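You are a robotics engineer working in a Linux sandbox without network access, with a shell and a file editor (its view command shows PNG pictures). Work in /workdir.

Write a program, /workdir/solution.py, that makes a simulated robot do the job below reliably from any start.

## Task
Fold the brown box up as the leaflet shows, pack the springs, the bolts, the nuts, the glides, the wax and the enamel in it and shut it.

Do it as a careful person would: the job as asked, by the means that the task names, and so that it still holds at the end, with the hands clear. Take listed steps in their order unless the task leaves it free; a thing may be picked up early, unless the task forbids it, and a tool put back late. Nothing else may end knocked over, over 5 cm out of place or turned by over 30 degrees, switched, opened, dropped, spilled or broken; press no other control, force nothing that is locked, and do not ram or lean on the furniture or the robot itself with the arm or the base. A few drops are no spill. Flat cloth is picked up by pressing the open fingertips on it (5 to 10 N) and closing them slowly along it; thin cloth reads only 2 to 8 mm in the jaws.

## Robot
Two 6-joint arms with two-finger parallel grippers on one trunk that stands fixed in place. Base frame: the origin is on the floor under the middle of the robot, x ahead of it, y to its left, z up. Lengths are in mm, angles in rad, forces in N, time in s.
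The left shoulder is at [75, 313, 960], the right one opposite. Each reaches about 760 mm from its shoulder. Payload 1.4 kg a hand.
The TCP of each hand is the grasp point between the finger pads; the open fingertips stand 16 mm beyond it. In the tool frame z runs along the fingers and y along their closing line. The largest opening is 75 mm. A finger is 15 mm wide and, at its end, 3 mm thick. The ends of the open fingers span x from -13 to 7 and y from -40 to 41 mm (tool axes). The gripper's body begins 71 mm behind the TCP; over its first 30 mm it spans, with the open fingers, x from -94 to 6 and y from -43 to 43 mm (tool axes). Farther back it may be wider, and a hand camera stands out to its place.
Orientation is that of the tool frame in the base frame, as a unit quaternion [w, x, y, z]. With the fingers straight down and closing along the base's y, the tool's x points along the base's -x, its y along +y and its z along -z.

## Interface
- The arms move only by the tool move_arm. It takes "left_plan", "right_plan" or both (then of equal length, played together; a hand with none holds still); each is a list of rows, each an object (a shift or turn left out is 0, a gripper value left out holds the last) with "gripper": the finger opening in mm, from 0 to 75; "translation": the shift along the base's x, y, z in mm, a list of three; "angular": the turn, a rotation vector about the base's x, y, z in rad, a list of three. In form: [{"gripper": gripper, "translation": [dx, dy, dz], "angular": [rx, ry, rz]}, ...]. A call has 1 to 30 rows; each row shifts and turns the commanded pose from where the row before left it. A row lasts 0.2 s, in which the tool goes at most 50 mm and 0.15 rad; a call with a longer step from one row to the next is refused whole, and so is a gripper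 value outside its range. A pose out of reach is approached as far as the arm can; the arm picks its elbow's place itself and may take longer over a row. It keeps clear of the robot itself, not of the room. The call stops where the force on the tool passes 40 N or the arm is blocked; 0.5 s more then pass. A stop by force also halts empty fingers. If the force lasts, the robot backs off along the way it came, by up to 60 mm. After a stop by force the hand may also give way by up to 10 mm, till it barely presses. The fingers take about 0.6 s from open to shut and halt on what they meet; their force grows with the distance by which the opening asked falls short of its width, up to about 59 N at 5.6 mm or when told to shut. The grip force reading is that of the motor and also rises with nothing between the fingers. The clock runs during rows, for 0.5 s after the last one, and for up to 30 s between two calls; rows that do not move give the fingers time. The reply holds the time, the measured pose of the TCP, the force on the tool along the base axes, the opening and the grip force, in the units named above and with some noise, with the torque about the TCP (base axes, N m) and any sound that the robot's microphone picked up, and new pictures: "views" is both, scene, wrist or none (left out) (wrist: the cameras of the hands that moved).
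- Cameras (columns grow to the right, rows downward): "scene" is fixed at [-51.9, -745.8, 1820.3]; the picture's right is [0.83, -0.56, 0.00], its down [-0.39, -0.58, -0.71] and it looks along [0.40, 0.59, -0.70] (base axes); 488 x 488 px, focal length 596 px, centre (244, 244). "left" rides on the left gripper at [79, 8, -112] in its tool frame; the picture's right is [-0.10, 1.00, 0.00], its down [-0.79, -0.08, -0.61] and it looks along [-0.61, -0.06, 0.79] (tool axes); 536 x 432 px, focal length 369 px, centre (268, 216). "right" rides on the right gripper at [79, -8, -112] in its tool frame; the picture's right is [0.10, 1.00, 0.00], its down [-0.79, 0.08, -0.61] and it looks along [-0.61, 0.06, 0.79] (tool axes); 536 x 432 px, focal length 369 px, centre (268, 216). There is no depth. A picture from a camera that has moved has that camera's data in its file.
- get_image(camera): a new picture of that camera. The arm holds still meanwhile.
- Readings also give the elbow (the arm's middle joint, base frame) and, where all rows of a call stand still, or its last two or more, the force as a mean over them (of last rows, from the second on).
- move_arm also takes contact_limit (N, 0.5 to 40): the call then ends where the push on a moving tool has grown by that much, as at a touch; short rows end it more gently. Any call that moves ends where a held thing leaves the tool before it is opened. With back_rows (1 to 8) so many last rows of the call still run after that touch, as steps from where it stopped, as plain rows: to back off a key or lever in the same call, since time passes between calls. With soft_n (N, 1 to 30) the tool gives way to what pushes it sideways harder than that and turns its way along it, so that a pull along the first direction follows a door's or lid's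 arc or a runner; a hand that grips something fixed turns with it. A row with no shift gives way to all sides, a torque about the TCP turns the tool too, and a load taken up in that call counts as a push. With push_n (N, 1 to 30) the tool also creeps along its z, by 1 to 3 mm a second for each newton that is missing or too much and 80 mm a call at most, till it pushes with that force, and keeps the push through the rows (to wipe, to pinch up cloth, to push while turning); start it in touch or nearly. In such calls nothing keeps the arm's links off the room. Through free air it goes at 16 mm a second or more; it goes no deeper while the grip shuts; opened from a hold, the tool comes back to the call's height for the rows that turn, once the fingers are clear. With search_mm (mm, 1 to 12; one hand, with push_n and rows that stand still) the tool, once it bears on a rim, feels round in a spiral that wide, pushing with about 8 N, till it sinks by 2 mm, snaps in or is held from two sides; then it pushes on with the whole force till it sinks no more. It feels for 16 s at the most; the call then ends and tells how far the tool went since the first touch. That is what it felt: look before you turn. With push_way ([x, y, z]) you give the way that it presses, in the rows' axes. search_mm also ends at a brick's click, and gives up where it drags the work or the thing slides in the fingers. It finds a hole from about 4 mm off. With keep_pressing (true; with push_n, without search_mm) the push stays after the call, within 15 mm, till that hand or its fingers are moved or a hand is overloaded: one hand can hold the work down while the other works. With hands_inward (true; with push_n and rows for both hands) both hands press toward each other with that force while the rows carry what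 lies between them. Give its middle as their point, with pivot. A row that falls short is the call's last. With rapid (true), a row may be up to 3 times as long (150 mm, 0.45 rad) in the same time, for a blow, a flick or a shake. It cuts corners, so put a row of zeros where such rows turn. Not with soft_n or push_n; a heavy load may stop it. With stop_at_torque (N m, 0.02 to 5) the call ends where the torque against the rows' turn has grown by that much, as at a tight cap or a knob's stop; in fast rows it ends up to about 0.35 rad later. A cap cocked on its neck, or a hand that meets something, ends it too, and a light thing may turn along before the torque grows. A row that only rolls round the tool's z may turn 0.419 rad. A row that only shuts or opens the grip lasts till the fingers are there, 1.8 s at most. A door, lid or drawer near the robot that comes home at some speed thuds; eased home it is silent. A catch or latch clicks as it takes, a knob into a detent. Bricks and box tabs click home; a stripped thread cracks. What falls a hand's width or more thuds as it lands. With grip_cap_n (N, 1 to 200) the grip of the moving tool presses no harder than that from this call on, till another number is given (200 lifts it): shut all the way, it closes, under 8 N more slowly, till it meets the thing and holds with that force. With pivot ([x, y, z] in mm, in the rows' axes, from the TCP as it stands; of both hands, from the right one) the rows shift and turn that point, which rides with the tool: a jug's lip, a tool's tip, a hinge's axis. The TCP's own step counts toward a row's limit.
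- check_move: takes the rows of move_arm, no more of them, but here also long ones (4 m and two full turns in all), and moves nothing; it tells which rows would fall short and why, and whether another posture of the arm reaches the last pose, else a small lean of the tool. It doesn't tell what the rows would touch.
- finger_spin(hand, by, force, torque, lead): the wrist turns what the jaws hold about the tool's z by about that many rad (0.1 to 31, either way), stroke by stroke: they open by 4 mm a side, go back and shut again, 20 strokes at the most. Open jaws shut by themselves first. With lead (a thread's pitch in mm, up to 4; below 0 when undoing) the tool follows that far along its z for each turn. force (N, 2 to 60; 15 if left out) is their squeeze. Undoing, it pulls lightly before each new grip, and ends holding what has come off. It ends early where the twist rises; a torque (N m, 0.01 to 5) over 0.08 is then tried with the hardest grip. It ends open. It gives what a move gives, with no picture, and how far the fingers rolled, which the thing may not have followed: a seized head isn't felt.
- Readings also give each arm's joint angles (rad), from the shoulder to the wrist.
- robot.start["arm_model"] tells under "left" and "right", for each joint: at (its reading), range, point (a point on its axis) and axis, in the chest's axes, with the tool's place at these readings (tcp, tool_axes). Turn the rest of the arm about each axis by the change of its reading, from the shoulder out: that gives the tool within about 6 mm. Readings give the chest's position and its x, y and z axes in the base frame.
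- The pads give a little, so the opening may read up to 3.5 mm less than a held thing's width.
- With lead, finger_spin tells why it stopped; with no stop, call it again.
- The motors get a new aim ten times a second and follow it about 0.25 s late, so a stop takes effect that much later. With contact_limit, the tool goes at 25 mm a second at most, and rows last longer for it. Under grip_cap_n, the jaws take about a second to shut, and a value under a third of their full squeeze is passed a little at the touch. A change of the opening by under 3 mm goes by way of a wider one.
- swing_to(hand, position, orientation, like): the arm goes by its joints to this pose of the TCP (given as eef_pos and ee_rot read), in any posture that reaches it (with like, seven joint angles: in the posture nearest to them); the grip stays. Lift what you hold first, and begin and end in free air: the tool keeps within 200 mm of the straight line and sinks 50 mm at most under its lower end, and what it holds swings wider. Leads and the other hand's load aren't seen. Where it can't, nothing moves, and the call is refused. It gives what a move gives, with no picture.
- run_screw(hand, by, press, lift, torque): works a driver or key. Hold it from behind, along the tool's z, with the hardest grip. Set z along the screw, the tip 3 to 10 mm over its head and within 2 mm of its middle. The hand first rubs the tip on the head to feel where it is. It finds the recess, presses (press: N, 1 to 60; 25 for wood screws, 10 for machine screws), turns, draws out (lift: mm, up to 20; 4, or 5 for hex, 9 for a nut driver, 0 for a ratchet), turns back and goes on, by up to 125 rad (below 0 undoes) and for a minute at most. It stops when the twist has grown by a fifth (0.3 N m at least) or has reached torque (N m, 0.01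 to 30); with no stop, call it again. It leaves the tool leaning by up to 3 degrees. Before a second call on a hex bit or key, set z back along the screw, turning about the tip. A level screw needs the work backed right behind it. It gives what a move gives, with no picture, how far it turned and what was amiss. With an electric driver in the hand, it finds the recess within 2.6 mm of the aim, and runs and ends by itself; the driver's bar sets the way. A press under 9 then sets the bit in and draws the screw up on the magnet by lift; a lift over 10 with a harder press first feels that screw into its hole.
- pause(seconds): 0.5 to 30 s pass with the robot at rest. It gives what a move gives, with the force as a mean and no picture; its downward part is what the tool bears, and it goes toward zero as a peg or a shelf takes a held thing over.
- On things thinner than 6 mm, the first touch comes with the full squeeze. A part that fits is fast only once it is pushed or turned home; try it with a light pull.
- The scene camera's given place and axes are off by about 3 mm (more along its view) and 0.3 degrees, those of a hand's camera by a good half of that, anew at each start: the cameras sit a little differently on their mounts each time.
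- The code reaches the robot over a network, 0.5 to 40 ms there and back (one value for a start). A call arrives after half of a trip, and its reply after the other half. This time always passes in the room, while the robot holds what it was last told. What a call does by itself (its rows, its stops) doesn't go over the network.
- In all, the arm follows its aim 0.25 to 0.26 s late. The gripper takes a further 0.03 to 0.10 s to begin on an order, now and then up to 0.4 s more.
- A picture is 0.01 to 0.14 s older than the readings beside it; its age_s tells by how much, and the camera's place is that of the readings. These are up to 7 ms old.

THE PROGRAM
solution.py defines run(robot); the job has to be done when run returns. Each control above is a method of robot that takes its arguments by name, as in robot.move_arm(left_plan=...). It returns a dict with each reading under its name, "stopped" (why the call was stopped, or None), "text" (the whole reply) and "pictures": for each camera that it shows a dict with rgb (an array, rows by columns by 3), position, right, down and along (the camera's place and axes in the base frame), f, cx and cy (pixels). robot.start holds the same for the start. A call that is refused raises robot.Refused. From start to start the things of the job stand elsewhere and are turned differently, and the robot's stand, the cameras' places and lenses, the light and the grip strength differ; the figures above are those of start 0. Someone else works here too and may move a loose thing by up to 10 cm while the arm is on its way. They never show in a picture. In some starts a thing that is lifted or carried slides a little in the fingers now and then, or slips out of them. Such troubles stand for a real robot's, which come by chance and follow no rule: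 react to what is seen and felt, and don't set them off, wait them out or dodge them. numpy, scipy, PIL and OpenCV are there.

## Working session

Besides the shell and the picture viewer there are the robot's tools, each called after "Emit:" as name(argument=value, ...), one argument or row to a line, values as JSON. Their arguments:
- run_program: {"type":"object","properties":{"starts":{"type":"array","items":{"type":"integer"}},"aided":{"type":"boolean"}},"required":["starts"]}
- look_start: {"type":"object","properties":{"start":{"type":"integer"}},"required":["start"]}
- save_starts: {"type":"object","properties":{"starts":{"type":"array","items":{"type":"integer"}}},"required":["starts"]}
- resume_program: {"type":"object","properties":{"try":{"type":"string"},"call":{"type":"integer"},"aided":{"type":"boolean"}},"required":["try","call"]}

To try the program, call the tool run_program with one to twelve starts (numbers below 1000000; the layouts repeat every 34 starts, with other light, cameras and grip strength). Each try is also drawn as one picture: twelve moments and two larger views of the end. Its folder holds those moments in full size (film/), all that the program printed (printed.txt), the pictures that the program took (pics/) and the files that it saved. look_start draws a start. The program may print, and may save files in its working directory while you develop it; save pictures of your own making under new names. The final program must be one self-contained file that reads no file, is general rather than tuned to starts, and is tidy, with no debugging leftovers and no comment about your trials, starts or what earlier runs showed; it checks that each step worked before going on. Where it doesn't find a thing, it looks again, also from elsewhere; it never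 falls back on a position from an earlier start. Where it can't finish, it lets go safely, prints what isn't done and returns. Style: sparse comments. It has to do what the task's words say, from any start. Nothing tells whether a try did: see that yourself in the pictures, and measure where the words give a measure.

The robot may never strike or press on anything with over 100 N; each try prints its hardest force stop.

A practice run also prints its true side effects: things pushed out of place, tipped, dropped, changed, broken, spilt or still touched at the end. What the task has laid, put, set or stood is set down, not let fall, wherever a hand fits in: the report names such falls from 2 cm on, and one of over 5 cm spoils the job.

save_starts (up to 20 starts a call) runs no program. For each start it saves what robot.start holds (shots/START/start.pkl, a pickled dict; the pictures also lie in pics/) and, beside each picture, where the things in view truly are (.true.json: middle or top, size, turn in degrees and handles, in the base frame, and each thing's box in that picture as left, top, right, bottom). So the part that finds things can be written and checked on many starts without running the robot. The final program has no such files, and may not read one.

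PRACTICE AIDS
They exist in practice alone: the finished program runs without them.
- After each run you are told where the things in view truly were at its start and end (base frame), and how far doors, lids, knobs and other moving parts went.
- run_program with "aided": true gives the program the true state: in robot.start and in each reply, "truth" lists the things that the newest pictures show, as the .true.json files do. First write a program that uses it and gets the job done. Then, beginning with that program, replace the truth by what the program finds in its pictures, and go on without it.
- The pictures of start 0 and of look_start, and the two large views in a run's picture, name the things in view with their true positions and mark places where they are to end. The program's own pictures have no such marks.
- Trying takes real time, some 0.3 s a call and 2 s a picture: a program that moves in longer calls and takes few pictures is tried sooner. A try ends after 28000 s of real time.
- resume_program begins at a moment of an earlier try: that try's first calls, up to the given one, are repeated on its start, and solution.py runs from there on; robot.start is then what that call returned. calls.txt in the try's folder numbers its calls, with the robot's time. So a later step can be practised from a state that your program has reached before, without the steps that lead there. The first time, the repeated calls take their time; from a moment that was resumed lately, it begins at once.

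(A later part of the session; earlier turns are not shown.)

```bash
cd /workdir/dev; cat steps.py
```

```text
def lowest_corner(R):
    return -6 * np.clip(R[2, 0] * 8, -1, 1)


class Job:
    def __init__(self, robot):
        self.robot = robot
        self.rig = Rig(robot)
        self.angle = {name: 0. for name in PARTS}
        self.board = vec(0, 0, 0)

    @property
    def planner(self):
        return Planner(self.rig, self.board)

    def shape(self, **changes):
        return frames({**self.angle, **changes})

    def rest_way(self, s):
        p = self.rig.F.T @ (vec(300, 500 * SIGN[s], 930) - self.rig.o)
        return Way(p, self.rig.F.T @ DOWN)

    def aside(self, s, w):
        """The same pose, moved toward the arm's own side of the table."""
        rig = self.rig
        p = rig.F @ w.p + rig.o - (60, 300 * SIGN[s], 0)
        shift = SIGN[s] * np.clip(-SIGN[s] * p[1] - 40, 0, 150)
        yaw = np.arctan2(p[1] + shift, p[0]) - np.arctan2(p[1], p[0])
        return w.but(p=w.p + rig.F[1] * shift, R=rz(yaw) @ w.R)

    def travel(self, s, w, height=100, **kw):
        """Up, out to the arm's own side, across, and in again to a pose above w."""
        rig = self.rig
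        now = rig.here(s)
        start = now.by(UP * max(0, height - now.p[2]))
        end = w.slack().but(p=w.tcp() + w.R @ TIP, at=TIP)
        end = end.by(UP * max(0, height - end.p[2]))
        ways = [start]
        for _ in range(2):
            a, b = (self.aside(s, start), self.aside(s, end)) if _ else (start, end)
            q0, q1 = rig.joints(s, a)[0], rig.joints(s, b)[0]
            n = int(abs(q1 - q0).max() / .25) + 1
            ways = [start, a]
            for k in range(1, n):
                p, R = fk(s, q0 + (q1 - q0) * k / n)
                p = rig.F.T @ (p + R @ TIP - rig.o)
                ways.append(Way((*p[:2], a.p[2] + (b.p[2] - a.p[2]) * k / n), rig.F.T @ R, w.grip))
            ways += [b, end]
            other = arm_balls(OTHER[s], rig.q(OTHER[s]))
            gaps = [ball_gap(arm_balls(s, rig.joints(s, v, 1)[0]), other) for v in ways]
            if min(gaps) > min(gaps[0], gaps[-1], 60) - 2:
                break
        return rig.go({s: [v for v, u in zip(ways, ways[1:] + [None]) if v is not u]}, **kw)

    def park(self, s):
        if np.linalg.norm(self.rig.here(s).p - self.rest_way(s).p) > 25:
            self.travel(s, self.rest_way(s))

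    def hold(self, s, w):
        self.park(OTHER[s])
        self.travel(s, w, grip_cap_n=10)
        self.rig.reach(s, w.slack().by(UP * 8), tol=2, step=25)
        self.rig.go({s: [w.slack(), w]}, step=6, rot=.04, rest=2)

    def unhold(self, s, w):
        self.park(OTHER[s])
        self.rig.go({s: [w.slack(), w.slack().by(UP * 15)]}, step=8, rot=.05)

    def lean_on(self, s, ways, held, **kw):
        """Moves the working hand while the holding hand takes up half of its sideways push."""
        hands = {s: ways, OTHER[s]: [held.but(force=held.force - w.force * (.5, .5, 0)) for w in ways]}
        for _ in range(6):
            if self.rig.go(hands, **{'step': 6, 'rot': .05, **kw}):
                return
            if not self.rig.slipped:
                break
            hands = {side: path[-1:] for side, path in hands.items()}
        raise Trouble('stopped')

    def trace(self, s, way, marks, held, cap=8, bear=8):
        """Follows a path against the card, adding the sideways push that it takes and riding up over what bears too hard."""
        rig, extra, lift = self.rig, vec(0, 0, 0), 0
        for a, b in zip(marks, marks[1:]):
            ways = [way(k).by(UP * lift) for k in np.linspace(a, b, 3)[1:]]
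            self.lean_on(s, [w.but(force=w.force + extra) for w in ways], held, step=4, rest=1)
            w = ways[-1]
            if b % 2 == 0 or b > 12: rig.show(f'{b:.0f} extra {extra} lift {lift:.1f}', s)
            lag = (w.p - rig.here(s, w.at, True).p) * (1, 1, 0)
            if np.linalg.norm(lag) > 22:
                raise Trouble('the card does not give')
            total = w.force + extra + .15 * lag
            extra = total * min(1, cap / np.hypot(*total[:2]).clip(.1)) ** vec(1, 1, 0) - w.force
            lift = max(0, lift + (-rig.push(s, w.at)[2] - bear) / 3)
        return w.but(force=w.force + extra)

    def flap_options(self, name, make, marks, shape_at, places, tilts):
        """Closed-finger poses along a flap's crease: make(place, R, tilt) gives the way for each fold angle."""
        u = crease(self.angle, name)[1]
        axis = np.cross(u, UP)
        shapes = {deg: shape_at(deg) for deg in marks}
        for s in SIGN:
            for place in places:
                for facing in (1, -1):
                    for lean in (0, -12, 12, -24, 24):
                        for tilt in tilts:
                            way = make(place, swivel(u, lean) @ aim(-UP, axis * facing), tilt)
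                            yield abs(lean) / 6 + abs(tilt - tilts[0]) / 3 + abs(place) / 40, s, [(way(deg), shapes[deg]) for deg in marks] + [(way(marks[0], 0).by(UP * 100), shapes[marks[0]])], (place, way)

    def hold_spots(self, name, depths):
        H, u, _ = crease(self.angle, name)
        axis = np.cross(u, UP)

        def spots(payload):
            for depth in depths:
                for across in (0, -30, 30, -60, 60):
                    if abs(across - payload[0]) <= 45:
                        yield abs(across - payload[0]) / 8, tuple(np.round(H - u * depth + axis * across + UP * 1.5, 1))
        return spots

    def pressed_to(self, s, name):
        """The angle to which the closed hand, where it now is, holds a flap."""
        H, u, n = crease(self.angle, name)
        w = self.rig.here(s, loaded=True)
        P = np.r_[SKIN, SKIN * (1, -1, 1)] @ w.R.T + w.tcp() - H
        r = np.hypot(P @ u, P @ n)
        return np.degrees(np.arctan2(P @ n, P @ u) + 1.5 / r)[r < span(name) + 1].max(initial=0)

    def raise_edge(self, name, depths, top=32, force=8, enough=9):
        """Lifts a flat flap by its cut edge. The finger leans ahead of the card, or the edge would slip off its tip."""
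        H, u, _ = crease(self.angle, name)
        axis, L = np.cross(u, UP), span(name)
        ahead = -5
        if name == 'front':
            L, ahead = 109.5, 2

        def make(place, R0, tilt):
            def way(deg, f=force, down=0, bite=2.5):
                edge = H + axis * place + swivel(axis, deg) @ (L * u + 1.5 * UP)
                at = (lowest_corner(R0), -np.sign(R0[:, 1] @ u) * (2.5 + .21 * bite), 16 - bite)
                return Way(edge, swivel(axis, max(tilt, deg + ahead)) @ R0, 0, -u * f - UP * down, at)
            return way

        def shape_at(deg):
            return self.shape(**{name: deg})
        options = self.flap_options(name, make, (0, top), shape_at, (0, -25, 25) if name == 'front' else (0, -30, 30, -60, 60), (6, 12, 18, 24))
        room, s, (place, way), held = self.planner.pair(options, self.hold_spots(name, depths), [shape_at(0)], 20, skip=[name, 'top', 'inner'])
        print('raise', name, s, f'room {room:.1f} place', place, 'z', way(0).R[:, 2] * 57, 'x', way(0).R[:, 0], 'hold', held.p, held.R[:, 2] * 57, held.R[:, 0])
        rig = self.rig
        self.hold(OTHER[s], held)
        self.travel(s, way(0).by(u * 7), grip_cap_n=10)
        self.look(s)
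        for _ in range(4):
            Q, t = self.shape()['inner' if name == 'front' else name]
            bite = min(9, (Q @ (H + L * u + 1.5 * UP) + t)[2] - .5)
            start = np.degrees(np.arcsin((bite - 2.5) / L))
            rig.reach(s, way(start, 0, 0, bite).by(u * 7 + UP * 6), step=20); rig.show('pre', s)
            self.lean_on(s, [way(start, 0, down, bite).by(u * 6) for down in (0, 3)], held, step=3, rest=2)
            self.lean_on(s, [way(start, force + 1, 3, bite)], held, rest=3); rig.show('push', s)
            for a, deg in zip(np.linspace(start, top, 4), np.linspace(start, top, 4)[1:]):
                self.lean_on(s, [way(k, force, 0, bite) for k in ((a + deg) / 2, deg)], held, step=3, rot=.03, rest=2); rig.show(f'{deg:.0f}', s)
                if (rig.here(s, rig.goal[s].at, True).p - way(deg).p) @ u < -12:
                    self.lean_on(s, [way(deg, 0).by(UP * 15), way(deg, 0).by(UP * 15 + u * 14)], held)
                    break
            else:
                rig.wait(8)
                back = [way(deg * k, f * force, 0, bite) for k, f in ((.8, .6), (.6, .3), (.45, 0))]
                self.lean_on(s, back + [back[-1].by(u * 12), back[-1].by(u * 14 + UP * 25)], held, step=5, rot=.04)
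            self.look(s)
            if self.angle[name] > enough:
                break
        self.unhold(OTHER[s], held)

    def fold_over(self, name, depths, final=153):
        """Pushes a raised flap up and over, far enough for it to spring back to upright."""
        H, u, _ = crease(self.angle, name)
        axis, L, start = np.cross(u, UP), span(name), self.angle[name]
        bite = min(15, L * np.sin(np.radians(start)) - 1.5)

        def make(place, R0, tilt):
            x, face = lowest_corner(R0), -np.sign(R0[:, 1] @ u)
            flat = 102 + tilt

            def way(deg, f=1):
                Q, R = swivel(axis, deg), swivel(axis, tilt) @ R0
                force = f * np.interp(deg, (70, 100, 150), (5, 3.5, 3)) * (Q @ UP if deg > 90 else -u)
                if deg > flat:
                    return Way(H + axis * place + Q @ ((L - np.interp(deg - flat, (5, 30), (bite, 15))) * u - 1.5 * UP), R, 0, force, (x, face * 3, 16))
                return Way(H + axis * place + Q @ (L * u - 1.5 * UP), R, 0, force, (x, face * (3 + .21 * bite), 16 - bite))
            return way

        def shape_at(deg):
            return self.shape(**{name: deg})
        options = self.flap_options(name, make, (start, 90, final), shape_at, (0, -30, 30, -60, 60), (0, 8, 16, 24))
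        room, s, (place, way), held = self.planner.pair(options, self.hold_spots(name, depths), [shape_at(90), shape_at(final)], 18, skip=[name])
        print('over', name, s, f'room {room:.1f} place', place, 'z', way(0).R[:, 2] * 57, 'x', way(0).R[:, 0], 'hold', held.p, held.R[:, 2] * 57, held.R[:, 0])
        rig = self.rig
        self.hold(OTHER[s], held)
        self.travel(s, way(start).by(u * 9), grip_cap_n=10)
        self.look(s)
        rig.reach(s, way(start, 0).by(u * 9 + UP), step=20, tol=1.5); rig.show('pre', s)
        self.lean_on(s, [way(start, 0), way(start)], held, rest=1)
        now, extra, dwell = start, vec(0, 0, 0), [8, 4, 2, 1]
        for _ in range(28):
            deg = min(final, now + 13)
            ways = [way(k) for k in ((now + deg) / 2, deg)]
            self.lean_on(s, [w.but(force=w.force + extra) for w in ways], held, step=4, rest=1)
            if self.pressed_to(s, name) > final - 3:
                rig.wait(dwell.pop())
            w, now = ways[-1], max(start, self.pressed_to(s, name))
            rig.show(f'{deg:.0f} now {now:.0f} extra {extra}', s)
            if not dwell:
                break
            total = w.force + extra + (w.p - rig.here(s, w.at, True).p) * (.15, .15, 1.5 * (now > 115))
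            extra = np.r_[total[:2] * min(1, 10 / np.hypot(*total[:2])), np.clip(total[2], -15, 3)] - w.force
        rig.show(f'dwelt {self.pressed_to(s, name):.1f}', s)
        self.look(s)
        self.lean_on(s, [way(deg, (deg - 90) / 90) for deg in np.linspace(final - 8, 90, 5)] + [way(90, 0).by(u * 14), way(90, 0).by(u * 14 + UP * 40)], held, step=10)
        self.look(s)
        self.unhold(OTHER[s], held)

    def fold_ear(self, name, final=142):
        side, hinge, u, _ = PARTS[name]
        m, n, start = np.sign(hinge[0]), u[1], self.angle[name]
        shapes = {}

        def shape_at(deg):
            if deg not in shapes:
                shapes[deg] = self.shape(**{name: deg})
            return shapes[deg]

        def options():
            for s in SIGN:
                for yaw in range(0, 360, 30):
                    for tilt, toward in [(0, 0)] + [(t, b) for t in (15, 30) for b in (45, 90, 135, 180)]:
                        lead = level(toward) * (-m, -n, 0)
                        R = swivel(np.cross(lead, UP), tilt) @ aim(-UP, level(yaw))

                        def way(deg, f=1, R=R):
                            spot = m * np.interp(deg, (90, final), (130, 113)), hinge[1] + n * 49
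                            return touching(shape_at(deg), name, spot, R, f * (deg - start) / 100)
                        path = [(way(deg), shape_at(deg)) for deg in (final, 90, start)]
                        high = (2 * path[0][0].p[2] + path[1][0].p[2]) / 3 - 18
                        yield high / 4 + tilt / 20, s, path, way
        spots = [(0, (x, -n * y, 3)) for x in (0, -m * 40) for y in (0, 40)]
        room, s, way, held = self.planner.pair(options(), lambda _: spots, [shape_at(90), shape_at(final)], 18, skip=[name], clear_of_tip=0)
        print('ear', name, s, f'room {room:.1f} z', way(0).R[:, 2] * 57, 'x', way(0).R[:, 0], 'contact', way(90).p[2], way(final).p[2], 'hold', held.p, held.R[:, 2] * 57, held.R[:, 0])
        rig = self.rig
        self.hold(OTHER[s], held)
        out = -shape_at(start)[name][0][:, 2]
        self.travel(s, way(start).by(out * 9), grip_cap_n=10)
        self.look(s)
        rig.reach(s, way(start).by(out * 9), step=20, tol=2); rig.show('pre', s)
        self.lean_on(s, [way(deg) for deg in np.linspace(start, final, 13)[1:]], held, rest=2); rig.show('over', s)
        rig.wait(12)
        self.look(s)
        self.lean_on(s, [way(deg, max(0, deg - 90) / 60) for deg in np.linspace(final - 10, 70, 8)] + [way(70, 0).by(UP * 50)], held, step=10)
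        self.look(s)
        self.unhold(OTHER[s], held)

    def roll_front(self):
        """Pushes the raised inner wall up and over the ears; the outer finger takes the front wall along, and the jaws shut on both."""
        rig = self.rig
        Y = vec(0, 1, 0)
        front, bend = self.angle['front'], self.angle['top'] + self.angle['inner']
        Q, t = self.shape()['inner']
        depth = min(16, (Q @ (0, 206.3, 0) + t)[2] - 4)
        # front wall, both top creases, tilt, opening, push along y and z
        marks = np.array([(front, bend, 10, 0, -2, 0), (front + 12, bend + 12, 18, 0, -3, 0), (55, 16, 28, 0, -2, 1), (90, 14, 30, 0, -2, 0), (91, 30, 30, 32, -3, -1), (91, 50, 32, 60, -3, -2),
                          (91, 72, 32, 56, -2, -3), (90, 92, 28, 48, -2, -4), (90, 114, 12, 44, -1, -4), (90, 134, 0, 36, -1, -3), (90, 148, -11, 32, -1, -1)], float)
        marks[:, :2] = np.maximum(marks[:, :2], marks[0, :2])

        def shape_at(k):
            a, b = [np.interp(k, range(len(marks)), marks[:, i]) for i in (0, 1)]
            top = min(max(b / 2, b - 12), 90)
            return self.shape(front=a, top=top, inner=b - top)

        def make(place, R0):
            face = -np.sign(R0[1, 1])

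            def way(k):
                _, _, tilt, grip, fy, fz = [np.interp(k, range(len(marks)), c) for c in marks.T]
                R, (Q, t) = rx(-np.radians(tilt)) @ R0, shape_at(k)['inner']
                grip = 4 * round(grip / 4)
                if np.degrees(np.arctan2(Q[2, 1], Q[1, 1])) % 360 < 102 - tilt:
                    return Way(Q @ (place, 206.3, 0) + t, R, grip, (0, fy, fz), (lowest_corner(R0), face * (grip / 2 + 3 + .21 * depth), 16 - depth))
                return Way(Q @ (place, 206.3 - depth, -1.5) + t, R, grip, (0, fy, fz), (lowest_corner(R0), face * (grip / 2 + 1.5), 14.5))
            return way
        half = self.shape(front=90, top=90)

        def options():
            for s in SIGN:
                for place in (0, -25, 25):
                    for facing in (1, -1):
                        for lean in (0, -12, 12, -24, 24):
                            way = make(place, swivel(Y, lean) @ aim(-UP, (facing, 0, 0)))
                            yield abs(lean) / 6 + abs(place) / 10, s, [(way(k), shape_at(k)) for k in (0, 3, 6, 10)], way
        spots = [(0, (x, y, 3)) for x in (0, -30, 30) for y in (-45, -20)]
        room, s, way, held = self.planner.pair(options(), lambda _: spots, [half], 20, skip=['inner', 'top', 'front'])
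        print('front', s, f'room {room:.1f} z', way(0).R[:, 2] * 57, 'x', way(0).R[:, 0], way(0).p, 'hold', held.p, held.R[:, 2] * 57, held.R[:, 0])
        self.hold(OTHER[s], held)
        self.travel(s, way(0).by(Y * 9), grip_cap_n=30)
        self.look(s)
        rig.reach(s, way(0).slack().by(Y * 9), step=20, tol=1.5); rig.show('pre', s)
        end = self.trace(s, way, np.r_[0:6:.5, 6:10.1:.25], held)
        upright = rx(np.radians(-11)) @ end.R

        def astride(lean, grip):
            return Way((end.p[0], 97.8, 55), rx(np.radians(lean)) @ upright, 0, at=(0, np.sign(upright[1, 1]) * grip / 2, -16))
        rig.sounds.clear()
        for _ in range(3):
            self.lean_on(s, [astride(13, 28).but(grip=30)], held, rest=2)
            self.lean_on(s, [astride(13, 24)], held, rest=6, grip_cap_n=25); rig.show('shut', s); self.look(s)
            self.lean_on(s, [astride(1 + 12 * k, 9 + 15 * k) for k in np.linspace(1, 0, 9)[1:]], held, rest=2); rig.show(f'rolled {rig.last[s + "_grip_width"]}', s); self.look(s)
            self.lean_on(s, [astride(1, 9)], held, rest=8, grip_cap_n=4); self.look(s)
            self.lean_on(s, [astride(1, 9).by(-UP * 8)], held, step=2, rest=2); rig.show('down', s); self.look(s)
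            if rig.sounds.count('click') >= 2:
                break
        free = astride(0, 9).but(grip=30)
        self.lean_on(s, [free], held, rest=3)
        self.lean_on(s, [free.by(UP * 45)], held, step=15)
        top = Way((end.p[0], 92.9, 56.5), upright, 0)
        rig.reach(s, top.by(UP * 6))
        self.lean_on(s, [top, top.but(force=(0, 0, -15))], held, step=2, rest=5); rig.show('press', s); self.look(s)
        self.lean_on(s, [top, top.by(UP * 20)], held)
        self.look(s)
        self.unhold(OTHER[s], held)

    def seat_side(self, side):
        """Presses on the top edge of an ear till it stands on the floor, which brings its side wall upright."""
        rig, m = self.rig, np.sign(PARTS[side][1][0])
        now, upright = self.shape(), self.shape(**{side: 91})

        def options():
            for s in SIGN:
                for end, n in (('front', 1), ('back', -1)):
                    name = f'{side} {end} ear'
                    for facing in (1, -1):
                        for tilt in (0, -15, 15):
                            R = ry(np.radians(tilt)) @ aim(-UP, (0, facing, 0))
                            ways = [Way(Q @ (m * 152.8, n * 122, 1.5) + t, R, 0) for Q, t in (now[name], upright[name])]
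                            yield abs(tilt) / 5 + abs(self.angle[name] - 90) / 3, s, [(ways[1], upright)], ways
        _, room, _, s, _, (above, down) = self.planner.best(options())[0]
        print('seat', side, s, room, above.p, down.p)
        self.park(OTHER[s])
        self.travel(s, above, grip_cap_n=10)
        rig.reach(s, above.by(UP * 6), tol=1.5, step=20)
        rig.go({s: [above, down.but(force=(0, 0, -5))]}, step=3, rest=6); rig.show('seated', s)
        self.look(s)
        rig.go({s: [down, down.by(UP * 25)]}, step=5)
        self.look(s)

    def on_front_wall(self):
        """The left hand's press on the top of the front wall, leaning out of the lid's way."""
        def options():
            for place in (0, -35, 35):
                for facing in (1, -1):
                    for lean in (0, -12, 12, -24, 24):
                        R0 = ry(np.radians(lean)) @ aim(-UP, (facing, 0, 0))
                        w = Way((place, 92.5, 56.6), rx(np.radians(-25)) @ R0, 0, (0, -4, -20), (lowest_corner(R0), np.sign(R0[1, 1]) * 3, 16))
                        tuck = Way((place, 80, 62), rx(np.radians(-10)) @ R0, 0)
                        yield abs(lean) / 6 + abs(place) / 20, 'left', [(w, {}), (tuck, {})], (w, R0)
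        _, room, _, _, cloud, (w, R0) = self.planner.best(options())[0]
        print('front hold', room, w.p, w.R[:, 2] * 57, w.R[:, 0])
        return w, R0, cloud

    def best_beside(self, options, cloud, **kw):
        rated = [(min(room, (ball_gap(cloud, points) - 12) / 1.5) - cost, payload) for _, room, cost, _, points, payload in self.planner.best(options, **kw)]
        print('beside', max(r[0] for r in rated))
        return max(rated, key=lambda r: r[0])[1]

    def lift_lid(self, top=60):
        """Lifts the lid by a wing, far enough for it to stay off the board."""
        rig, s = self.rig, 'right'
        held, _, cloud = self.on_front_wall()

        def options():
            for facing in (1, -1):
                for lean in (0, -8, 8):
                    for tilt in (0, 10, 20):
                        def way(deg, grip=0, R0=ry(np.radians(lean + self.angle['near wing'] - 90)) @ aim(-UP, (0, facing, 0)), tilt=tilt):
                            Q, t = self.shape(back=deg, lid=0)['near wing']
                            return Way(Q @ (-128, -262, 1.5) + t, rx(-np.radians(tilt * deg / top)) @ R0, grip, at=(0, 0, 8))
                        yield abs(lean) / 3, s, [(way(deg), self.shape(back=deg, lid=0)) for deg in (0, top / 2, top)], way
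        way = self.best_beside(options(), cloud, skip=['near wing'], clear_of_tip=20)
        start = self.angle['back']
        self.hold('left', held)
        self.travel(s, way(start, 30), grip_cap_n=8)
        self.look(s)
        w = way(start, 30)
        rig.reach(s, w.by(-w.R[:, 2] * 35), step=20, tol=2)
        rig.reach(s, w, step=10, tol=2); rig.show('pre', s)
        rig.go({s: way(start)}, rest=7); print('grip', rig.last[s + '_grip_width'])
        for a in (0, 1):
            rig.go({s: [way(deg) for deg in np.linspace(top / 2 * a, top / 2 * (a + 1), 7)[1:]]}, step=12, rot=.06, rest=2); rig.show('lift', s)
            self.look(s)
        rig.wait(8)
        rig.go({s: [way(deg) for deg in np.linspace(top, top * .55, 5)[1:]]}, step=15, rot=.08, rest=1)
        w = way(top * .55, 40)
        rig.go({s: w}, rest=3)
        rig.go({s: w.by(UP * 100)}, step=20)
        self.look(s)

    def shut_lid(self):
        """Pushes the lid up and over with one finger, the other backing the box, while the left hand tucks the flap in."""
        rig, s = self.rig, 'right'
        held, R0, cloud = self.on_front_wall()
        start = max(20, self.angle['back'] + self.angle['lid'] - 10)

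        def shape_at(deg):
            return self.shape(back=min(deg, 90), lid=max(deg - 90, 0))

        def options():
            for place in (0, -20, 20):
                for facing in (1, -1):
                    for lean in (0, -12, 12, -24, 24):
                        def way(deg, f=1, x=held.p[0] + place, R0=ry(np.radians(lean)) @ aim(-UP, (facing, 0, 0))):
                            reach = np.interp(deg, (120, 155), (163, 60))
                            R = rx(np.radians(np.interp(deg, (158, 180), (37, 22)))) @ R0
                            return touching(shape_at(deg), 'lid', (x, -149.7 - reach), R, f * 200 / (reach + 53 * (deg < 90)), grip=72)
                        yield abs(lean) / 6 + abs(place) / 10, s, [(way(deg), {}) for deg in (start, 90, 120, 160, 180)], way
        way = self.best_beside(options(), cloud)
        if np.linalg.norm(rig.here('left', held.at).p - held.p) > 8:
            self.hold('left', held)
        first = way(start, 0)
        self.park(s)
        self.travel(s, first.by((0, -70, 0)), height=80, grip_cap_n=60)
        rig.go({s: [first.by((0, -70, 0)), first]}, step=20, rest=2); rig.show('pre', s)
        for a, b in ((start, 60), (60, 95), (95, 130), (130, 145), (145, 156)):
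            rig.go({s: [way(deg) for deg in np.linspace(a, b, 7)[1:]]}, step=15, rest=2); rig.show(f'{b}', s)
            self.look(s)
        self.lid_way, self.lid_hold = way, (held, R0)

    def tuck(self):
        rig, s = self.rig, 'right'
        way, (held, R0) = self.lid_way, self.lid_hold

        def finger(deg, f, out=0):
            hinge = crease({**self.angle, 'back': 90, 'lid': deg - 90}, 'flap')[0]
            return Way((held.p[0], hinge[1] + 1.5 + out, hinge[2] - 26), rx(np.radians(-10)) @ R0, 0, (0, -f, 0), (lowest_corner(R0), -np.sign(R0[1, 1]) * 3, 16))

        def both(deg, f, out=0):
            w = way(deg)
            return {'left': finger(deg, f, out), s: w.but(force=w.force + (0, f, 0))}
        rig.go({'left': [held.slack(), held.slack().by((0, 25, 8)), finger(161, 0, 38)]}, step=8, rest=1)
        rig.go(both(161, 0, 38), step=3, rest=3); rig.show('161', s); self.look('left')
        rig.go(both(161, 1, 18), step=5, rest=1)
        rig.go(both(161, 7), step=4, rest=4); rig.show('in', s); rig.show('in', 'left'); self.look('left')
        for deg in (165, 168.5):
            rig.go(both(deg, 7), step=2, rest=3); rig.show('in', s); rig.show('in', 'left'); self.look('left')
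        rig.go(both(169, 0, 25), step=6, rest=2); self.look('left')
        w = way(180, 2.5)
        rig.go({s: [way(175, 2), w]}, step=2, rest=3); rig.show('shut', s); self.look('left')
        press = Way((held.p[0], 70, 56.1), R0, 0, (0, 0, -3))
        rig.go({'left': [finger(169, 0, 25).by(UP * 25), press.slack().by(UP * 25), press]}, step=5, rest=3); rig.show('press', 'left'); self.look('left')
        rig.wait(20)
        rig.go({s: [w.slack(), w.slack().by((0, -15, 15)), w.slack().by((0, -60, 80))]}, step=8); self.look('left')
        rig.go({'left': [press.slack().by(UP * 20), press.slack().by(UP * 150)]}, step=8); self.look('left')
        rig.wait(10); self.look('left')
```

```bash
cd /workdir/dev; for f in kin.py plan.py aided.py main.py harness.py mock.py d2.py tools.py v.py b.sh p.sh fit0.py exp_cal.py; do echo "#### $f"; cat $f; done
```

```text
#### kin.py
import re

import numpy as np
import cv2
from scipy.spatial.distance import cdist
from scipy.spatial.transform import Rotation as Rot

DOWN = np.diag([-1.0, 1.0, -1.0])
LIMITS = np.array([[-2.58, 3.02], [-1.535, 2.059], [0.035, 3.054], [-1.535, 1.535], [0.035, 3.106], [-2.059, 2.059]])
UPPER, FORE, FORE_BEND, WRIST = 264.0, 252.3, 0.2403, 74.0
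TCP_OFF = np.array([44.0, 0.0, 166.4])
SIGN = {'left': 1.0, 'right': -1.0}


def vec(*a):
    return np.array(a, float)


def turn(v):
    return cv2.Rodrigues(np.asarray(v, float))[0]


def log(R):
    return Rot.from_matrix(R).as_rotvec()


def rx(a): return turn([a, 0, 0])
def ry(a): return turn([0, a, 0])
def rz(a): return turn([0, 0, a])


def quat(q):
    return Rot.from_quat([q[1], q[2], q[3], q[0]]).as_matrix()


def chain(side, q):
    """Joint points, joint axes, TCP and tool axes for six joint angles."""
    s = SIGN[side]
    A = rz(-s * q[0])
    up, out, n = A[:, 2], A[:, 0], A[:, 1]
    p1 = vec(60, 300 * s, 960)
    p2 = p1 + 20 * out
    p3 = p2 + UPPER * (np.sin(q[1]) * out + np.cos(q[1]) * up)
    a = q[1] + q[2] - FORE_BEND
    p4 = p3 + FORE * (np.sin(a) * out + np.cos(a) * up)
    B = A @ ry(q[1] + q[2] + q[3])
    p5 = p4 + WRIST * B[:, 2]
    C = B @ rx(-s * (q[4] - np.pi / 2))
    R = C @ rz(-s * q[5])
    axes = np.array([-s * up, n, n, n, -s * B[:, 0], -s * C[:, 2]])
    return np.array([p1, p2, p3, p4, p5, p5]), axes, p5 + R @ TCP_OFF, R


def fk(side, q):
    return chain(side, q)[2:]


def ik(side, p, R):
    """Joint angles for a tool pose and the margin (rad) to the nearest limit; below 0 it is out of reach."""
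    s = SIGN[side]
    w = p - R @ TCP_OFF - vec(60, 300 * s, 960)
    az = np.arctan2(w[1], w[0])
    A = rz(az)
    z = A.T @ R[:, 2]
    pitch = np.arctan2(z[0], z[2]) % (2 * np.pi)
    yaw = -np.arcsin(np.clip(z[1], -1, 1))
    M = (A @ ry(pitch) @ rx(yaw)).T @ R
    r = np.hypot(w[0], w[1]) - 20 - WRIST * np.sin(pitch)
    h = w[2] - WRIST * np.cos(pitch)
    d = np.hypot(r, h)
    bend = np.arccos(np.clip((d * d - UPPER ** 2 - FORE ** 2) / (2 * UPPER * FORE), -1, 1))
    q2 = np.arctan2(r, h) - np.arctan2(FORE * np.sin(bend), UPPER + FORE * np.cos(bend))
    q3 = bend + FORE_BEND
    q = vec(-s * az, q2, q3, pitch - q2 - q3, np.pi / 2 - s * yaw, -s * np.arctan2(M[1, 0], M[0, 0]))
    margin = min((q - LIMITS[:, 0]).min(), (LIMITS[:, 1] - q).min(), (UPPER + FORE - 6 - d) / 150)
    return q, margin
#### plan.py


class Planner:
    """Rates hand poses by the room (mm) that they leave to joint limits, the robot's stand, the leaflet and the box."""

    def __init__(self, rig, board):
        self.rig, self.board = rig, board

    def room(self, s, w, placed, skip=(), clear_of_tip=34):
        rig = self.rig
        q, tau, margin = rig.joints(s, w, 1)
        if margin < 0:
            return margin * 100 - 20, None
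        aimed = q + tau / STIFF
        cloud = arm_balls(s, q, w.grip)
        if w.force.any():
            cloud = np.r_[cloud, arm_balls(s, aimed, w.grip)]
            margin = min(margin, ik(s, *fk(s, aimed))[1])
        stand = (np.hypot(np.maximum(cloud[:, 0] - 162, 0), np.maximum(cloud[:, 2] - 893, 0)) - cloud[:, 3]).min()
        hand = hand_cloud(w.grip)
        hand = hand[hand[:, 2] < 16 - clear_of_tip] @ w.R.T + w.tcp()
        world = hand @ rig.F.T + rig.o - self.board
        leaflet = (200 + .3 * world[:, 2] - world[:, 0])[abs(world[:, 1]) < 260].min(initial=99)
        room = min(margin * 100, stand - 6, leaflet - 5, hand[:, 2].min() - 3, panel_gap(hand, placed, skip) - 2)
        return room, cloud

    def rate(self, s, path, **kw):
        """Least room along a list of (way, panel frames), and the points that the arm sweeps."""
        least, clouds = 15, []
        for w, placed in path:
            room, cloud = self.room(s, w, placed, **kw)
            least = min(least, room)
            if cloud is None or least < -5:
                return min(least, -6), None
            clouds.append(cloud)
        return least, np.concatenate(clouds)

    def best(self, options, **kw):
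        """options: (cost, side, path, payload); gives the workable ones, best first, with room and swept points."""
        rated = []
        for cost, s, path, payload in sorted(options, key=lambda o: o[0]):
            if len(rated) >= 24 and 15 - cost < sorted(r[0] for r in rated)[-24]:
                break
            room, cloud = self.rate(s, path, **kw)
            if cloud is not None:
                rated.append((room - cost, room, cost, s, cloud, payload))
        return sorted(rated, key=lambda r: -r[0])

    def holds(self, s, spots, shapes, force):
        """Ways of pressing a closed hand on one of the spots, clear of the box in all its shapes."""
        out = []
        for spot in spots:
            away = self.rig.F.T @ (self.rig.F @ spot + self.rig.o - (60, 300 * SIGN[s], 0))
            bearing = np.degrees(np.arctan2(away[1], away[0]))
            for tilt, off in [(0, 0)] + [(t, o) for t in (15, 28, 38, 47) for o in (-70, -35, 0, 35, 70)]:
                for roll in (-90, -45, 0, 45, 90):
                    R = swivel(np.cross(level(bearing + off), UP), tilt) @ aim(-UP, level(bearing + 180 + roll))
                    if R[2, 0] > .3:
                        continue
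                    w = Way(spot, R, 0, (0, 0, -force), (-6 * np.clip(R[2, 0] * 8, -1, 1), 0, 16))
                    room, cloud = self.room(s, w, shapes[0], clear_of_tip=20)
                    if room > 0:
                        hand = hand_cloud(0)
                        hand = hand[hand[:, 2] < -4] @ R.T + w.tcp()
                        room = min(room, 15, *[panel_gap(hand, placed) - 2 for placed in shapes])
                        out.append((room, tilt / 15, w, cloud))
        return out

    def pair(self, options, spots, shapes, force, **kw):
        """The best worker out of the options, with a way for the other hand to hold the blank meanwhile.

        spots(payload) lists (cost, place) for the holding hand."""
        best, known = (-1e9,), {}
        for score, room, cost, s, cloud, payload in self.best(options, **kw)[:24]:
            if score < best[0]:
                break
            for price, spot in spots(payload):
                key = (s, *spot)
                if score - price < best[0]:
                    continue
                if key not in known:
                    known[key] = self.holds(OTHER[s], [vec(*spot)], shapes, force)
                for space, lean, w, points in known[key]:
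                    if min(room, space) - cost - price - lean > best[0]:
                        apart = (ball_gap(cloud, points) - 12) / 1.5
                        least = min(room, space, apart)
                        best = max(best, (least - cost - price - lean - 20 * (least < 0), least, s, payload, w), key=lambda b: b[0])
        if len(best) == 1 or best[1] < -3:
            raise Trouble('no room for the hands')
        return best[1:]
#### aided.py


NAMES = {'near': 'right side', 'far': 'left side', 'front': 'front wall', 'top': 'wall top', 'inner': 'inner wall', 'back': 'back wall', 'lid': 'lid', 'flap': 'lid flap',
         'near wing': 'right lid wing', 'far wing': 'left lid wing', **{f'{a} {e} ear': f'{b} {e} ear' for a, b in (('near', 'right'), ('far', 'left')) for e in ('front', 'back')}}


def look(self, s):
    rig = self.rig
    rig.last = self.robot.move_arm(**{s + '_plan': [{}]}, views='both')
    T = self.robot.truth
    was = dict(self.angle)
    for k, n in NAMES.items():
        if n in T: self.angle[k] = T[n]['now']
    b = T['brown box']
    print(self.robot.n, 'look', b['centre'], b['yaw'], b['tilt'], {k: v for k, v in self.angle.items() if abs(v - was[k]) > .6})
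    rig.o, rig.F = vec(*b['centre'][:2], 751), rz(np.radians(b['yaw'] + 180))


Job.look = look


def dev_job(robot):
    job = Job(robot)
    if STATE:
        job.__dict__.update(STATE['job']); job.rig.__dict__.update(STATE['rig']); job.rig.__dict__.pop('lost', 0)
    else:
        b = robot.truth['brown box']
        job.board = job.rig.o = vec(*b['centre'][:2], 751)
        job.rig.F = rz(np.radians(b['yaw'] + 180))
        job.rig.cal = {s: vec(*CALS[{410: 1, 360: 11}[b['centre'][0]]][s]) for s in SIGN}
    return job


def play(job, steps):
    names = list(steps)
    for name in names[names.index(STATE['label']) + 1 if STATE else 0:]:
        steps[name]()
        job.robot.mark(name, state=dict(n=job.robot.n, truth=job.robot.truth, label=name, job={k: v for k, v in job.__dict__.items() if k not in ('robot', 'rig')},
                                        rig={k: v for k, v in job.rig.__dict__.items() if k not in ('robot', 'last', 'goal')}))
        print('== checkpoint', name, job.robot.n)
#### main.py


def redo(job):
    for s in SIGN: job.rig.pin(s, job.rig.read(s))
    job.park('right'); job.park('left'); job.look('right')
    if job.angle['near wing'] < 5:
        job.raise_edge('near wing', (100, 80))
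        job.fold_over('near wing', (125, 100), 156)


def run(robot):
    job = dev_job(robot)
    across = (150, 125, 100)
    play(job, dict(
        far_up=lambda: job.raise_edge('far', across),
        near_up=lambda: job.raise_edge('near', across),
        far_over=lambda: job.fold_over('far', across),
        near_over=lambda: job.fold_over('near', across),
        ear1=lambda: job.fold_ear('far front ear'),
        ear2=lambda: job.fold_ear('near back ear'),
        ear3=lambda: job.fold_ear('near front ear'),
        ear4=lambda: job.fold_ear('far back ear'),
        seat1=lambda: job.seat_side('far'),
        seat2=lambda: job.seat_side('near'),
        inner_up=lambda: job.raise_edge('front', (140, 115), top=36, force=6, enough=7),
        front=job.roll_front,
        wing1_up=lambda: job.raise_edge('far wing', (125, 100)),
        wing2_up=lambda: job.raise_edge('near wing', (100, 80)),
        flap_up=lambda: job.raise_edge('flap', (100, 125)),
        wing1_over=lambda: job.fold_over('far wing', (125, 100), 156),
        wing2_over=lambda: job.fold_over('near wing', (125, 100), 156),
        flap_over=lambda: job.fold_over('flap', (125, 100), 130),
        redo=lambda: redo(job),
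        lift=job.lift_lid,
        shut=lambda: (job.shut_lid(), job.tuck(), job.__dict__.pop('lid_way'), job.__dict__.pop('lid_hold')),
    ))
#### harness.py


import pickle as _pk


class _Logged:
    def __init__(self, robot):
        self._r = robot
        self.start = robot.start
        self.Refused = robot.Refused
        self._f = open('log.pkl', 'wb')
        self.n = 0
        self.truth = {}
        if STATE: self.n, self.truth = STATE['n'], STATE['truth']
        self._note('start', {}, robot.start)

    def _note(self, name, kw, out):
        o = dict(out)
        o['pictures'] = {c: {**{k: v for k, v in p.items() if k != 'rgb'}, 'png': cv2.imencode('.png', p['rgb'])[1]}
                         for c, p in out.get('pictures', {}).items()}
        self.last_truth = out.get('truth', []) or []
        for t in self.last_truth:
            self.truth[t['name'].replace('brown box ', '')] = t
        _pk.dump((self.n, name, kw, o), self._f)
        self._f.flush()
        for k in out:
            if 'sound' in k or 'heard' in k: print('   HEARD', self.n, k, out[k])

    def mark(self, label, **data):
        _pk.dump((self.n, 'mark', dict(label=label, **data), {}), self._f)
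        self._f.flush()

    def __getattr__(self, name):
        fn = getattr(self._r, name)

        def call(**kw):
            out = fn(**kw)
            self.n += 1
            self._note(name, kw, out)
            return out
        return call


def checkpoint(rig, label):
    rig.robot.mark(label, state=dict(n=rig.robot.n, truth=rig.robot.truth, label=label, rig={k: v for k, v in rig.__dict__.items() if k not in ('robot', 'last', 'goal')}))
    print('== checkpoint', label, rig.robot.n)


def stages(rig, *steps):
    names = [f.__name__ for f in steps]
    if STATE: rig.__dict__.update(STATE['rig'])
    for f in steps[names.index(STATE['label']) + 1 if STATE else 0:]:
        f(rig)
        checkpoint(rig, f.__name__)


_run = run


def run(robot):
    np.set_printoptions(precision=1, suppress=True, linewidth=200)
    _run(_Logged(robot))
#### mock.py
import sys,time,pickle
exec(open('/workdir/solution.py').read())
np.set_printoptions(precision=1,suppress=True,linewidth=200)
class Mock:
    class Refused(Exception): pass
    def __init__(self,start):
        self.start={k:v for k,v in start.items()};self.n=0;self.t=0;self.truth={}
        self.pose={s:(vec(*start[s+'_eef_pos']),quat(start[s+'_ee_rot'])) for s in SIGN};self.grip={s:start[s+'_grip_width'] for s in SIGN}
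        self.trail=[]
    def reply(self):
        self.n+=1;o={'stopped':None,'time':self.t,'pictures':{},'text':''}
        for s in SIGN:
            p,R=self.pose[s];q,m=ik(s,p,R)
            if m<0: print('   MOCK out of reach',s,p,round(m,2))
            o.update({s+'_eef_pos':p.tolist(),s+'_ee_rot':np.roll(Rot.from_matrix(R).as_quat(),1).tolist(),s+'_joint angles':np.insert(q,2,0).tolist(),s+'_grip_width':self.grip[s],s+'_contact_force':[0,0,0],s+'_finger_force':0})
        return o
    def move_arm(self,left_plan=None,right_plan=None,**kw):
        for s,plan in (('left',left_plan),('right',right_plan)):
            for r in plan or []:
                p,R=self.pose[s];d=vec(*r.get('translation',(0,0,0)));a=vec(*r.get('angular',(0,0,0)))
                assert np.linalg.norm(d)<=50 and np.linalg.norm(a)<=.15 and len(plan)<=30 and 0<=r.get('gripper',0)<=75,(r,len(plan))
                self.pose[s]=p+d,turn(a)@R;self.grip[s]=r.get('gripper',self.grip[s])
                q,m=ik(s,*self.pose[s])
                if m<0: print('   MOCK row out of reach',s,self.pose[s][0],round(m,2))
                self.trail.append((self.n,s,*self.pose[s],self.grip[s]))
        if left_plan and right_plan: assert len(left_plan)==len(right_plan)
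        self.t+=.2*len(left_plan or right_plan)+.5
        return self.reply()
    def pause(self,seconds): self.t+=seconds;return self.reply()
    def swing_to(self,hand,position,orientation,like=None): self.pose[hand]=vec(*position),quat(orientation);return self.reply()
    def mark(self,*a,**k): pass
#### d2.py
exec(open('mock.py').read())
from tools import load
L=load('047');last=[o for n,name,kw,o in L if name!='mark'][-1]
r=Mock(last);job=dev_job(r);Job.look=lambda self,s:None
t=time.time();job.lift_lid();print(r.n,r.t,time.time()-t);job.angle.update(back=30,lid=2)
job.shut_lid();job.tuck();print(r.n,r.t,time.time()-t)
#### tools.py
import sys,pickle,glob,cv2,numpy as np
sys.path.insert(0,'/workdir/dev')
np.set_printoptions(precision=1,suppress=True,linewidth=200)
def rundir(r):
    r=str(r)
    return sorted(glob.glob(f'/workdir/runs/{r}*'))[-1] if not r.startswith('/') else r
def load(r):
    d=rundir(r) if not glob.glob(f'/workdir/runs/{r}') else f'/workdir/runs/{r}'
    f=open(d+'/log.pkl','rb');out=[]
    while True:
        try: n,name,kw,o=pickle.load(f)
        except EOFError: break
        for p in o.get('pictures',{}).values(): p['rgb']=cv2.imdecode(p.pop('png'),1)
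        out.append((n,name,kw,o))
    return out
def sheet(ims,cols=3,scale=1.,out='/workdir/pics/m.png',labels=None):
    ims=[cv2.resize(i,None,fx=scale,fy=scale,interpolation=cv2.INTER_AREA if scale<1 else cv2.INTER_CUBIC) for i in ims]
    h=max(i.shape[0] for i in ims);w=max(i.shape[1] for i in ims)
    W=np.zeros((h*((len(ims)+cols-1)//cols),w*cols,3),np.uint8)
    for k,i in enumerate(ims):
        if i.ndim==2: i=np.dstack([i]*3)
        i=np.ascontiguousarray(i)
        if labels: cv2.putText(i,str(labels[k]),(3,14),0,.5,(255,255,0),1,cv2.LINE_AA)
        W[(k//cols)*h:(k//cols)*h+i.shape[0],(k%cols)*w:(k%cols)*w+i.shape[1]]=i
    cv2.imwrite(out,W[...,::-1])
#### v.py
from tools import *
run,cam,cols,scale=sys.argv[1],sys.argv[2],int(sys.argv[3]),float(sys.argv[4])
L=load(run);want=[int(a) for a in sys.argv[5:]]
S=[(f'{n}{c[0]}',p['rgb']) for n,_,_,o in L[1:] for c,p in o.get('pictures',{}).items() if c[0] in cam and (not want or n in want)]
print([l for l,_ in S]);sheet([i for _,i in S],cols,scale,labels=[l for l,_ in S])
#### b.sh
#!/bin/bash
cd /workdir/dev; python3 mkstate.py "$@"; ./build.sh kin.py cals.py state.py rig3.py box.py plan.py steps.py aided.py main.py harness.py
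#### p.sh
#!/bin/bash
cd /workdir/runs; d=$(ls -d ${1:-0}* | tail -1); cut -c1-${2:-170} $d/printed.txt
#### fit0.py
from kin import *
BOARD_Z, CARD_Z = 751.0, 754.0
HALF = [(0,206.3),(38,206.3),None,(75,206.3),(96.8,206.3),(97.8,156),None,(104,153.1),(142.3,153.1),(152.8,132),(152.8,95),None,(154.7,92),(154.7,-92),None,(152.8,-95),(152.8,-132),(142.3,-153.1),(104,-153.1),None,
        (100,-157.8),(108,-163),(122.8,-176.5),(142.4,-204),(142.3,-310),(97,-325.8),None,(92,-333),(81,-378),(0,-378)]
CREASES = [((101.6,-90),(101.6,90)),((97,-160),(97,-320)),((0,96.3),(97,96.3)),((0,-96.6),(97,-96.6)),((0,-149.7),(95,-149.7)),((0,-332.3),(88,-332.3)),((106,93.3),(150,93.3)),((106,-93.3),(150,-93.3)),((0,153.5),(95,153.5))]
def model(step=8):
    S=[]
    def add(a,b,z,kind,i):
        a,b=vec(*a),vec(*b);L=np.linalg.norm(b-a);n=max(1,int(L/step));t=(b-a)/L
        for u in (np.arange(n)+.5)/n:
            p=a+(b-a)*u
            for m in (1,-1): S.append((m*p[0],p[1],z,m*t[0],t[1],0,-m*t[1],t[0],0,kind,i))
    i=0
    for a,b in zip(HALF[:-1],HALF[1:]):
        if a and b: add(a,b,CARD_Z,0,i);i+=1
    for a,b in CREASES: add(a,b,CARD_Z,1,i);i+=1
    bd=[(0,347.3),(170,347.3),(170,-511.6),(0,-511.6)]
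    for a,b in zip(bd[:-1],bd[1:]): add(a,b,BOARD_Z,2,i);i+=1
    S=np.array(S);return S[:,:3],S[:,3:6],S[:,6:9],S[:,9].astype(int),S[:,10].astype(int)
def campose(p): return vec(*p['position']),np.array([p['right'],p['down'],p['along']]).T
def project(p,c,R,P):
    d=(P-c)@R;z=np.maximum(d[...,2],1e-3)
    return np.stack([p['cx']-.5+p['f']*d[...,0]/z,p['cy']-.5+p['f']*d[...,1]/z],-1),d[...,2]
def planes(rgb):
    f=np.log(rgb.astype(np.float32)+8)
    lum=f.mean(2);yel=f[...,0]*.5+f[...,1]*.5-f[...,2]
    dark=cv2.morphologyEx((rgb.max(2)<85).astype(np.uint8),cv2.MORPH_OPEN,np.ones((7,7)))
    dark=cv2.dilate(dark,np.ones((9,9)))
    return np.dstack([lum,yel,dark.astype(np.float32)])
from scipy.ndimage import gaussian_filter1d as g1
def responses(p,img,c,R,P,T,N,K,half):
    uv,z=project(p,c,R,P)
    t=project(p,c,R,P+T)[0]-uv;t/=np.linalg.norm(t,axis=1)[:,None]+1e-9
    n=np.c_[-t[:,1],t[:,0]];sc=((project(p,c,R,P+N)[0]-uv)*n).sum(1);n*=np.sign(sc)[:,None];sc=abs(sc)
    h,w=img.shape[:2]
    ok=np.flatnonzero((z>40)&(uv[:,0]>2)&(uv[:,0]<w-3)&(uv[:,1]>2)&(uv[:,1]<h-3)&(sc>.3))
    uv,t,n,sc,K=uv[ok],t[ok],n[ok],sc[ok],K[ok]
    pad=10;o=np.arange(-half-pad,half+pad+1)
    pr=0
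    for a in (-4,-2,0,2,4):
        g=(uv[:,None]+o[None,:,None]*n[:,None]+a*t[:,None]).astype(np.float32)
        pr=pr+cv2.remap(img,g[...,0],g[...,1],cv2.INTER_LINEAR,borderMode=cv2.BORDER_CONSTANT,borderValue=(4,0,1))/5
    bad=g1(pr[...,2],1.5,1)>.02
    r=np.zeros(pr.shape[:2])
    r[K==0]=g1(pr[K==0,:,0],1.1,1,order=1)/.03
    r[K==2]=-g1(pr[K==2,:,1],1.2,1,order=1)/.06
    for s in (1.2,1.8,2.7,4):
        m=(K==1)&(np.argmin(abs(np.log(sc[:,None]*1.8/vec(1.2,1.8,2.7,4))),1)==[1.2,1.8,2.7,4].index(s))
        if m.any(): r[m]=g1(pr[m,:,0]-pr[m,:,0].mean(1,keepdims=True),s,1,order=2)*s*s/.025
    r[bad]=0
    return ok,uv,n,r[:,pad:-pad],sc
def fit(p,c,R,M,wide=45):
    P,T,N,K,I=M;img=planes(p['rgb'])
    c0,R0=c.copy(),R.copy()
    if wide:
        best=[]
        for roll in np.radians([-4.5,-3,-1.5,0,1.5,3,4.5]):
            R1=R@rz(roll)
            ok,uv,n,r,sc=responses(p,img,c,R1,P,T,N,K,int(wide*1.9))
            r=g1(np.clip(r,0,1),2,1);r-=r.mean(1,keepdims=True)
            x=(uv-[p['cx'],p['cy']])/p['f']
            Ja=n[:,0]*x[:,0]*x[:,1]+n[:,1]*(1+x[:,1]**2);Jb=-n[:,0]*(1+x[:,0]**2)-n[:,1]*x[:,0]*x[:,1]
            g=np.arange(-wide,wide+1,2.);A,B=[a.ravel() for a in np.meshgrid(g,g)]
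            idx=np.clip(np.rint(A[:,None]*Ja+B[:,None]*Jb).astype(int)+r.shape[1]//2,0,r.shape[1]-1)
            s=r[np.arange(len(r))[None],idx].sum(1);k=s.argmax()
            best.append((s[k],R1@turn([A[k]/p['f'],B[k]/p['f'],0])))
        R=max(best,key=lambda b:b[0])[1]
    for half in (12,9,7,5,4,3,3,3):
        ok,uv,n,r,sc=responses(p,img,c,R,P,T,N,K,half)
        o=np.arange(-half,half+1);k=(np.minimum(r,2+.01*r)*np.exp(-.5*(o/half)**2)).argmax(1);a=np.arange(len(r))
        good=(k>0)&(k<2*half)&(r[a,k]>.3);k=np.clip(k,1,2*half-1)
        den=r[a,k-1]-2*r[a,k]+r[a,k+1]
        e=o[k]+np.clip(.5*(r[a,k-1]-r[a,k+1])/np.minimum(den,-1e-6),-1,1)
        J=np.zeros((len(r),6))
        for j in range(6):
            d=np.zeros(6);d[j]=1
            J[:,j]=((project(p,c+d[:3],turn(d[3:]*.003)@R,P[ok])[0]-uv)*n).sum(1)
        w0=good*np.clip(r[a,k],0,1);x=np.zeros(6)
        pri=vec(*[1/15**2]*3,*[1/30**2]*3);x0=np.r_[c0-c,log(R0@R.T)/.003]
        for it in range(5):
            w=w0/(1+((e-J@x)/(half/4))**2)
            H=J.T@(J*w[:,None]);x=np.linalg.solve(H+np.diag(pri),J.T@(w*e)+pri*x0)
        c=c+x[:3];R=turn(x[3:]*.003)@R
    e=e-J@x
    return dict(c=c,R=R,H=H,ok=ok,e=e,w=w,sc=sc,uv=uv,n=n,inl=int((good&(abs(e)<1.2)).sum()),vis=int((abs(r).max(1)>0).sum()))
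#### exp_cal.py


def run(robot):
    rig = Rig(robot)
    c = vec(*robot.truth['brown box']['centre'])
    rng = np.random.default_rng(int(c[0] + c[1]))
    park = {'left': (vec(230, 500, 980), DOWN), 'right': (vec(230, -500, 980), DOWN)}
    rig.go(**park, views='both')
    for s in ('left', 'right'):
        n = 0
        while n < 22:
            p = c + vec(rng.uniform(-190, 110), rng.uniform(-350, 300), rng.uniform(70, 200))
            R = turn([rng.uniform(-.8, .8), rng.uniform(-.8, .5), 0]) @ rz(rng.uniform(-1.7, 1.7)) @ DOWN
            cam = p + R @ vec(79, 0, -112)
            d = R @ vec(-.35, 0, .94)
            if d[2] > -.6 or cam[2] < 880: continue
            hit = cam + d * (752 - cam[2]) / d[2] - c
            if abs(hit[0]) > 130 or not -350 < hit[1] < 200 or np.linalg.norm(hit + c - cam) < 230: continue
            if (p + R @ vec(-94, 0, -71))[2] < 840: continue
            if max((p + R @ vec(x, 0, z))[0] for x, z in ((-94, -71), (-50, -240), (79, -112))) > c[0] + 170: continue
            p0, R0 = rig.cmd[s]
            w = log(R @ R0.T)
            if min(ik(s, p0 + (p - p0) * t, turn(w * t) @ R0)[1] for t in np.linspace(.05, 1, 12)) < .1: continue
            if ik(s, p, R)[0][1] < -.1: continue
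            if np.linalg.norm(w) > 1.6: continue
            rig.go(**{s: (p, R, 0)}, rest=2, views='wrist', step=45, rot=.14)
            n += 1
        rig.go(**{s: (rig.cmd[s][0] + [0, 0, 60], rig.cmd[s][1])})
        rig.go(**{s: park[s]})
```

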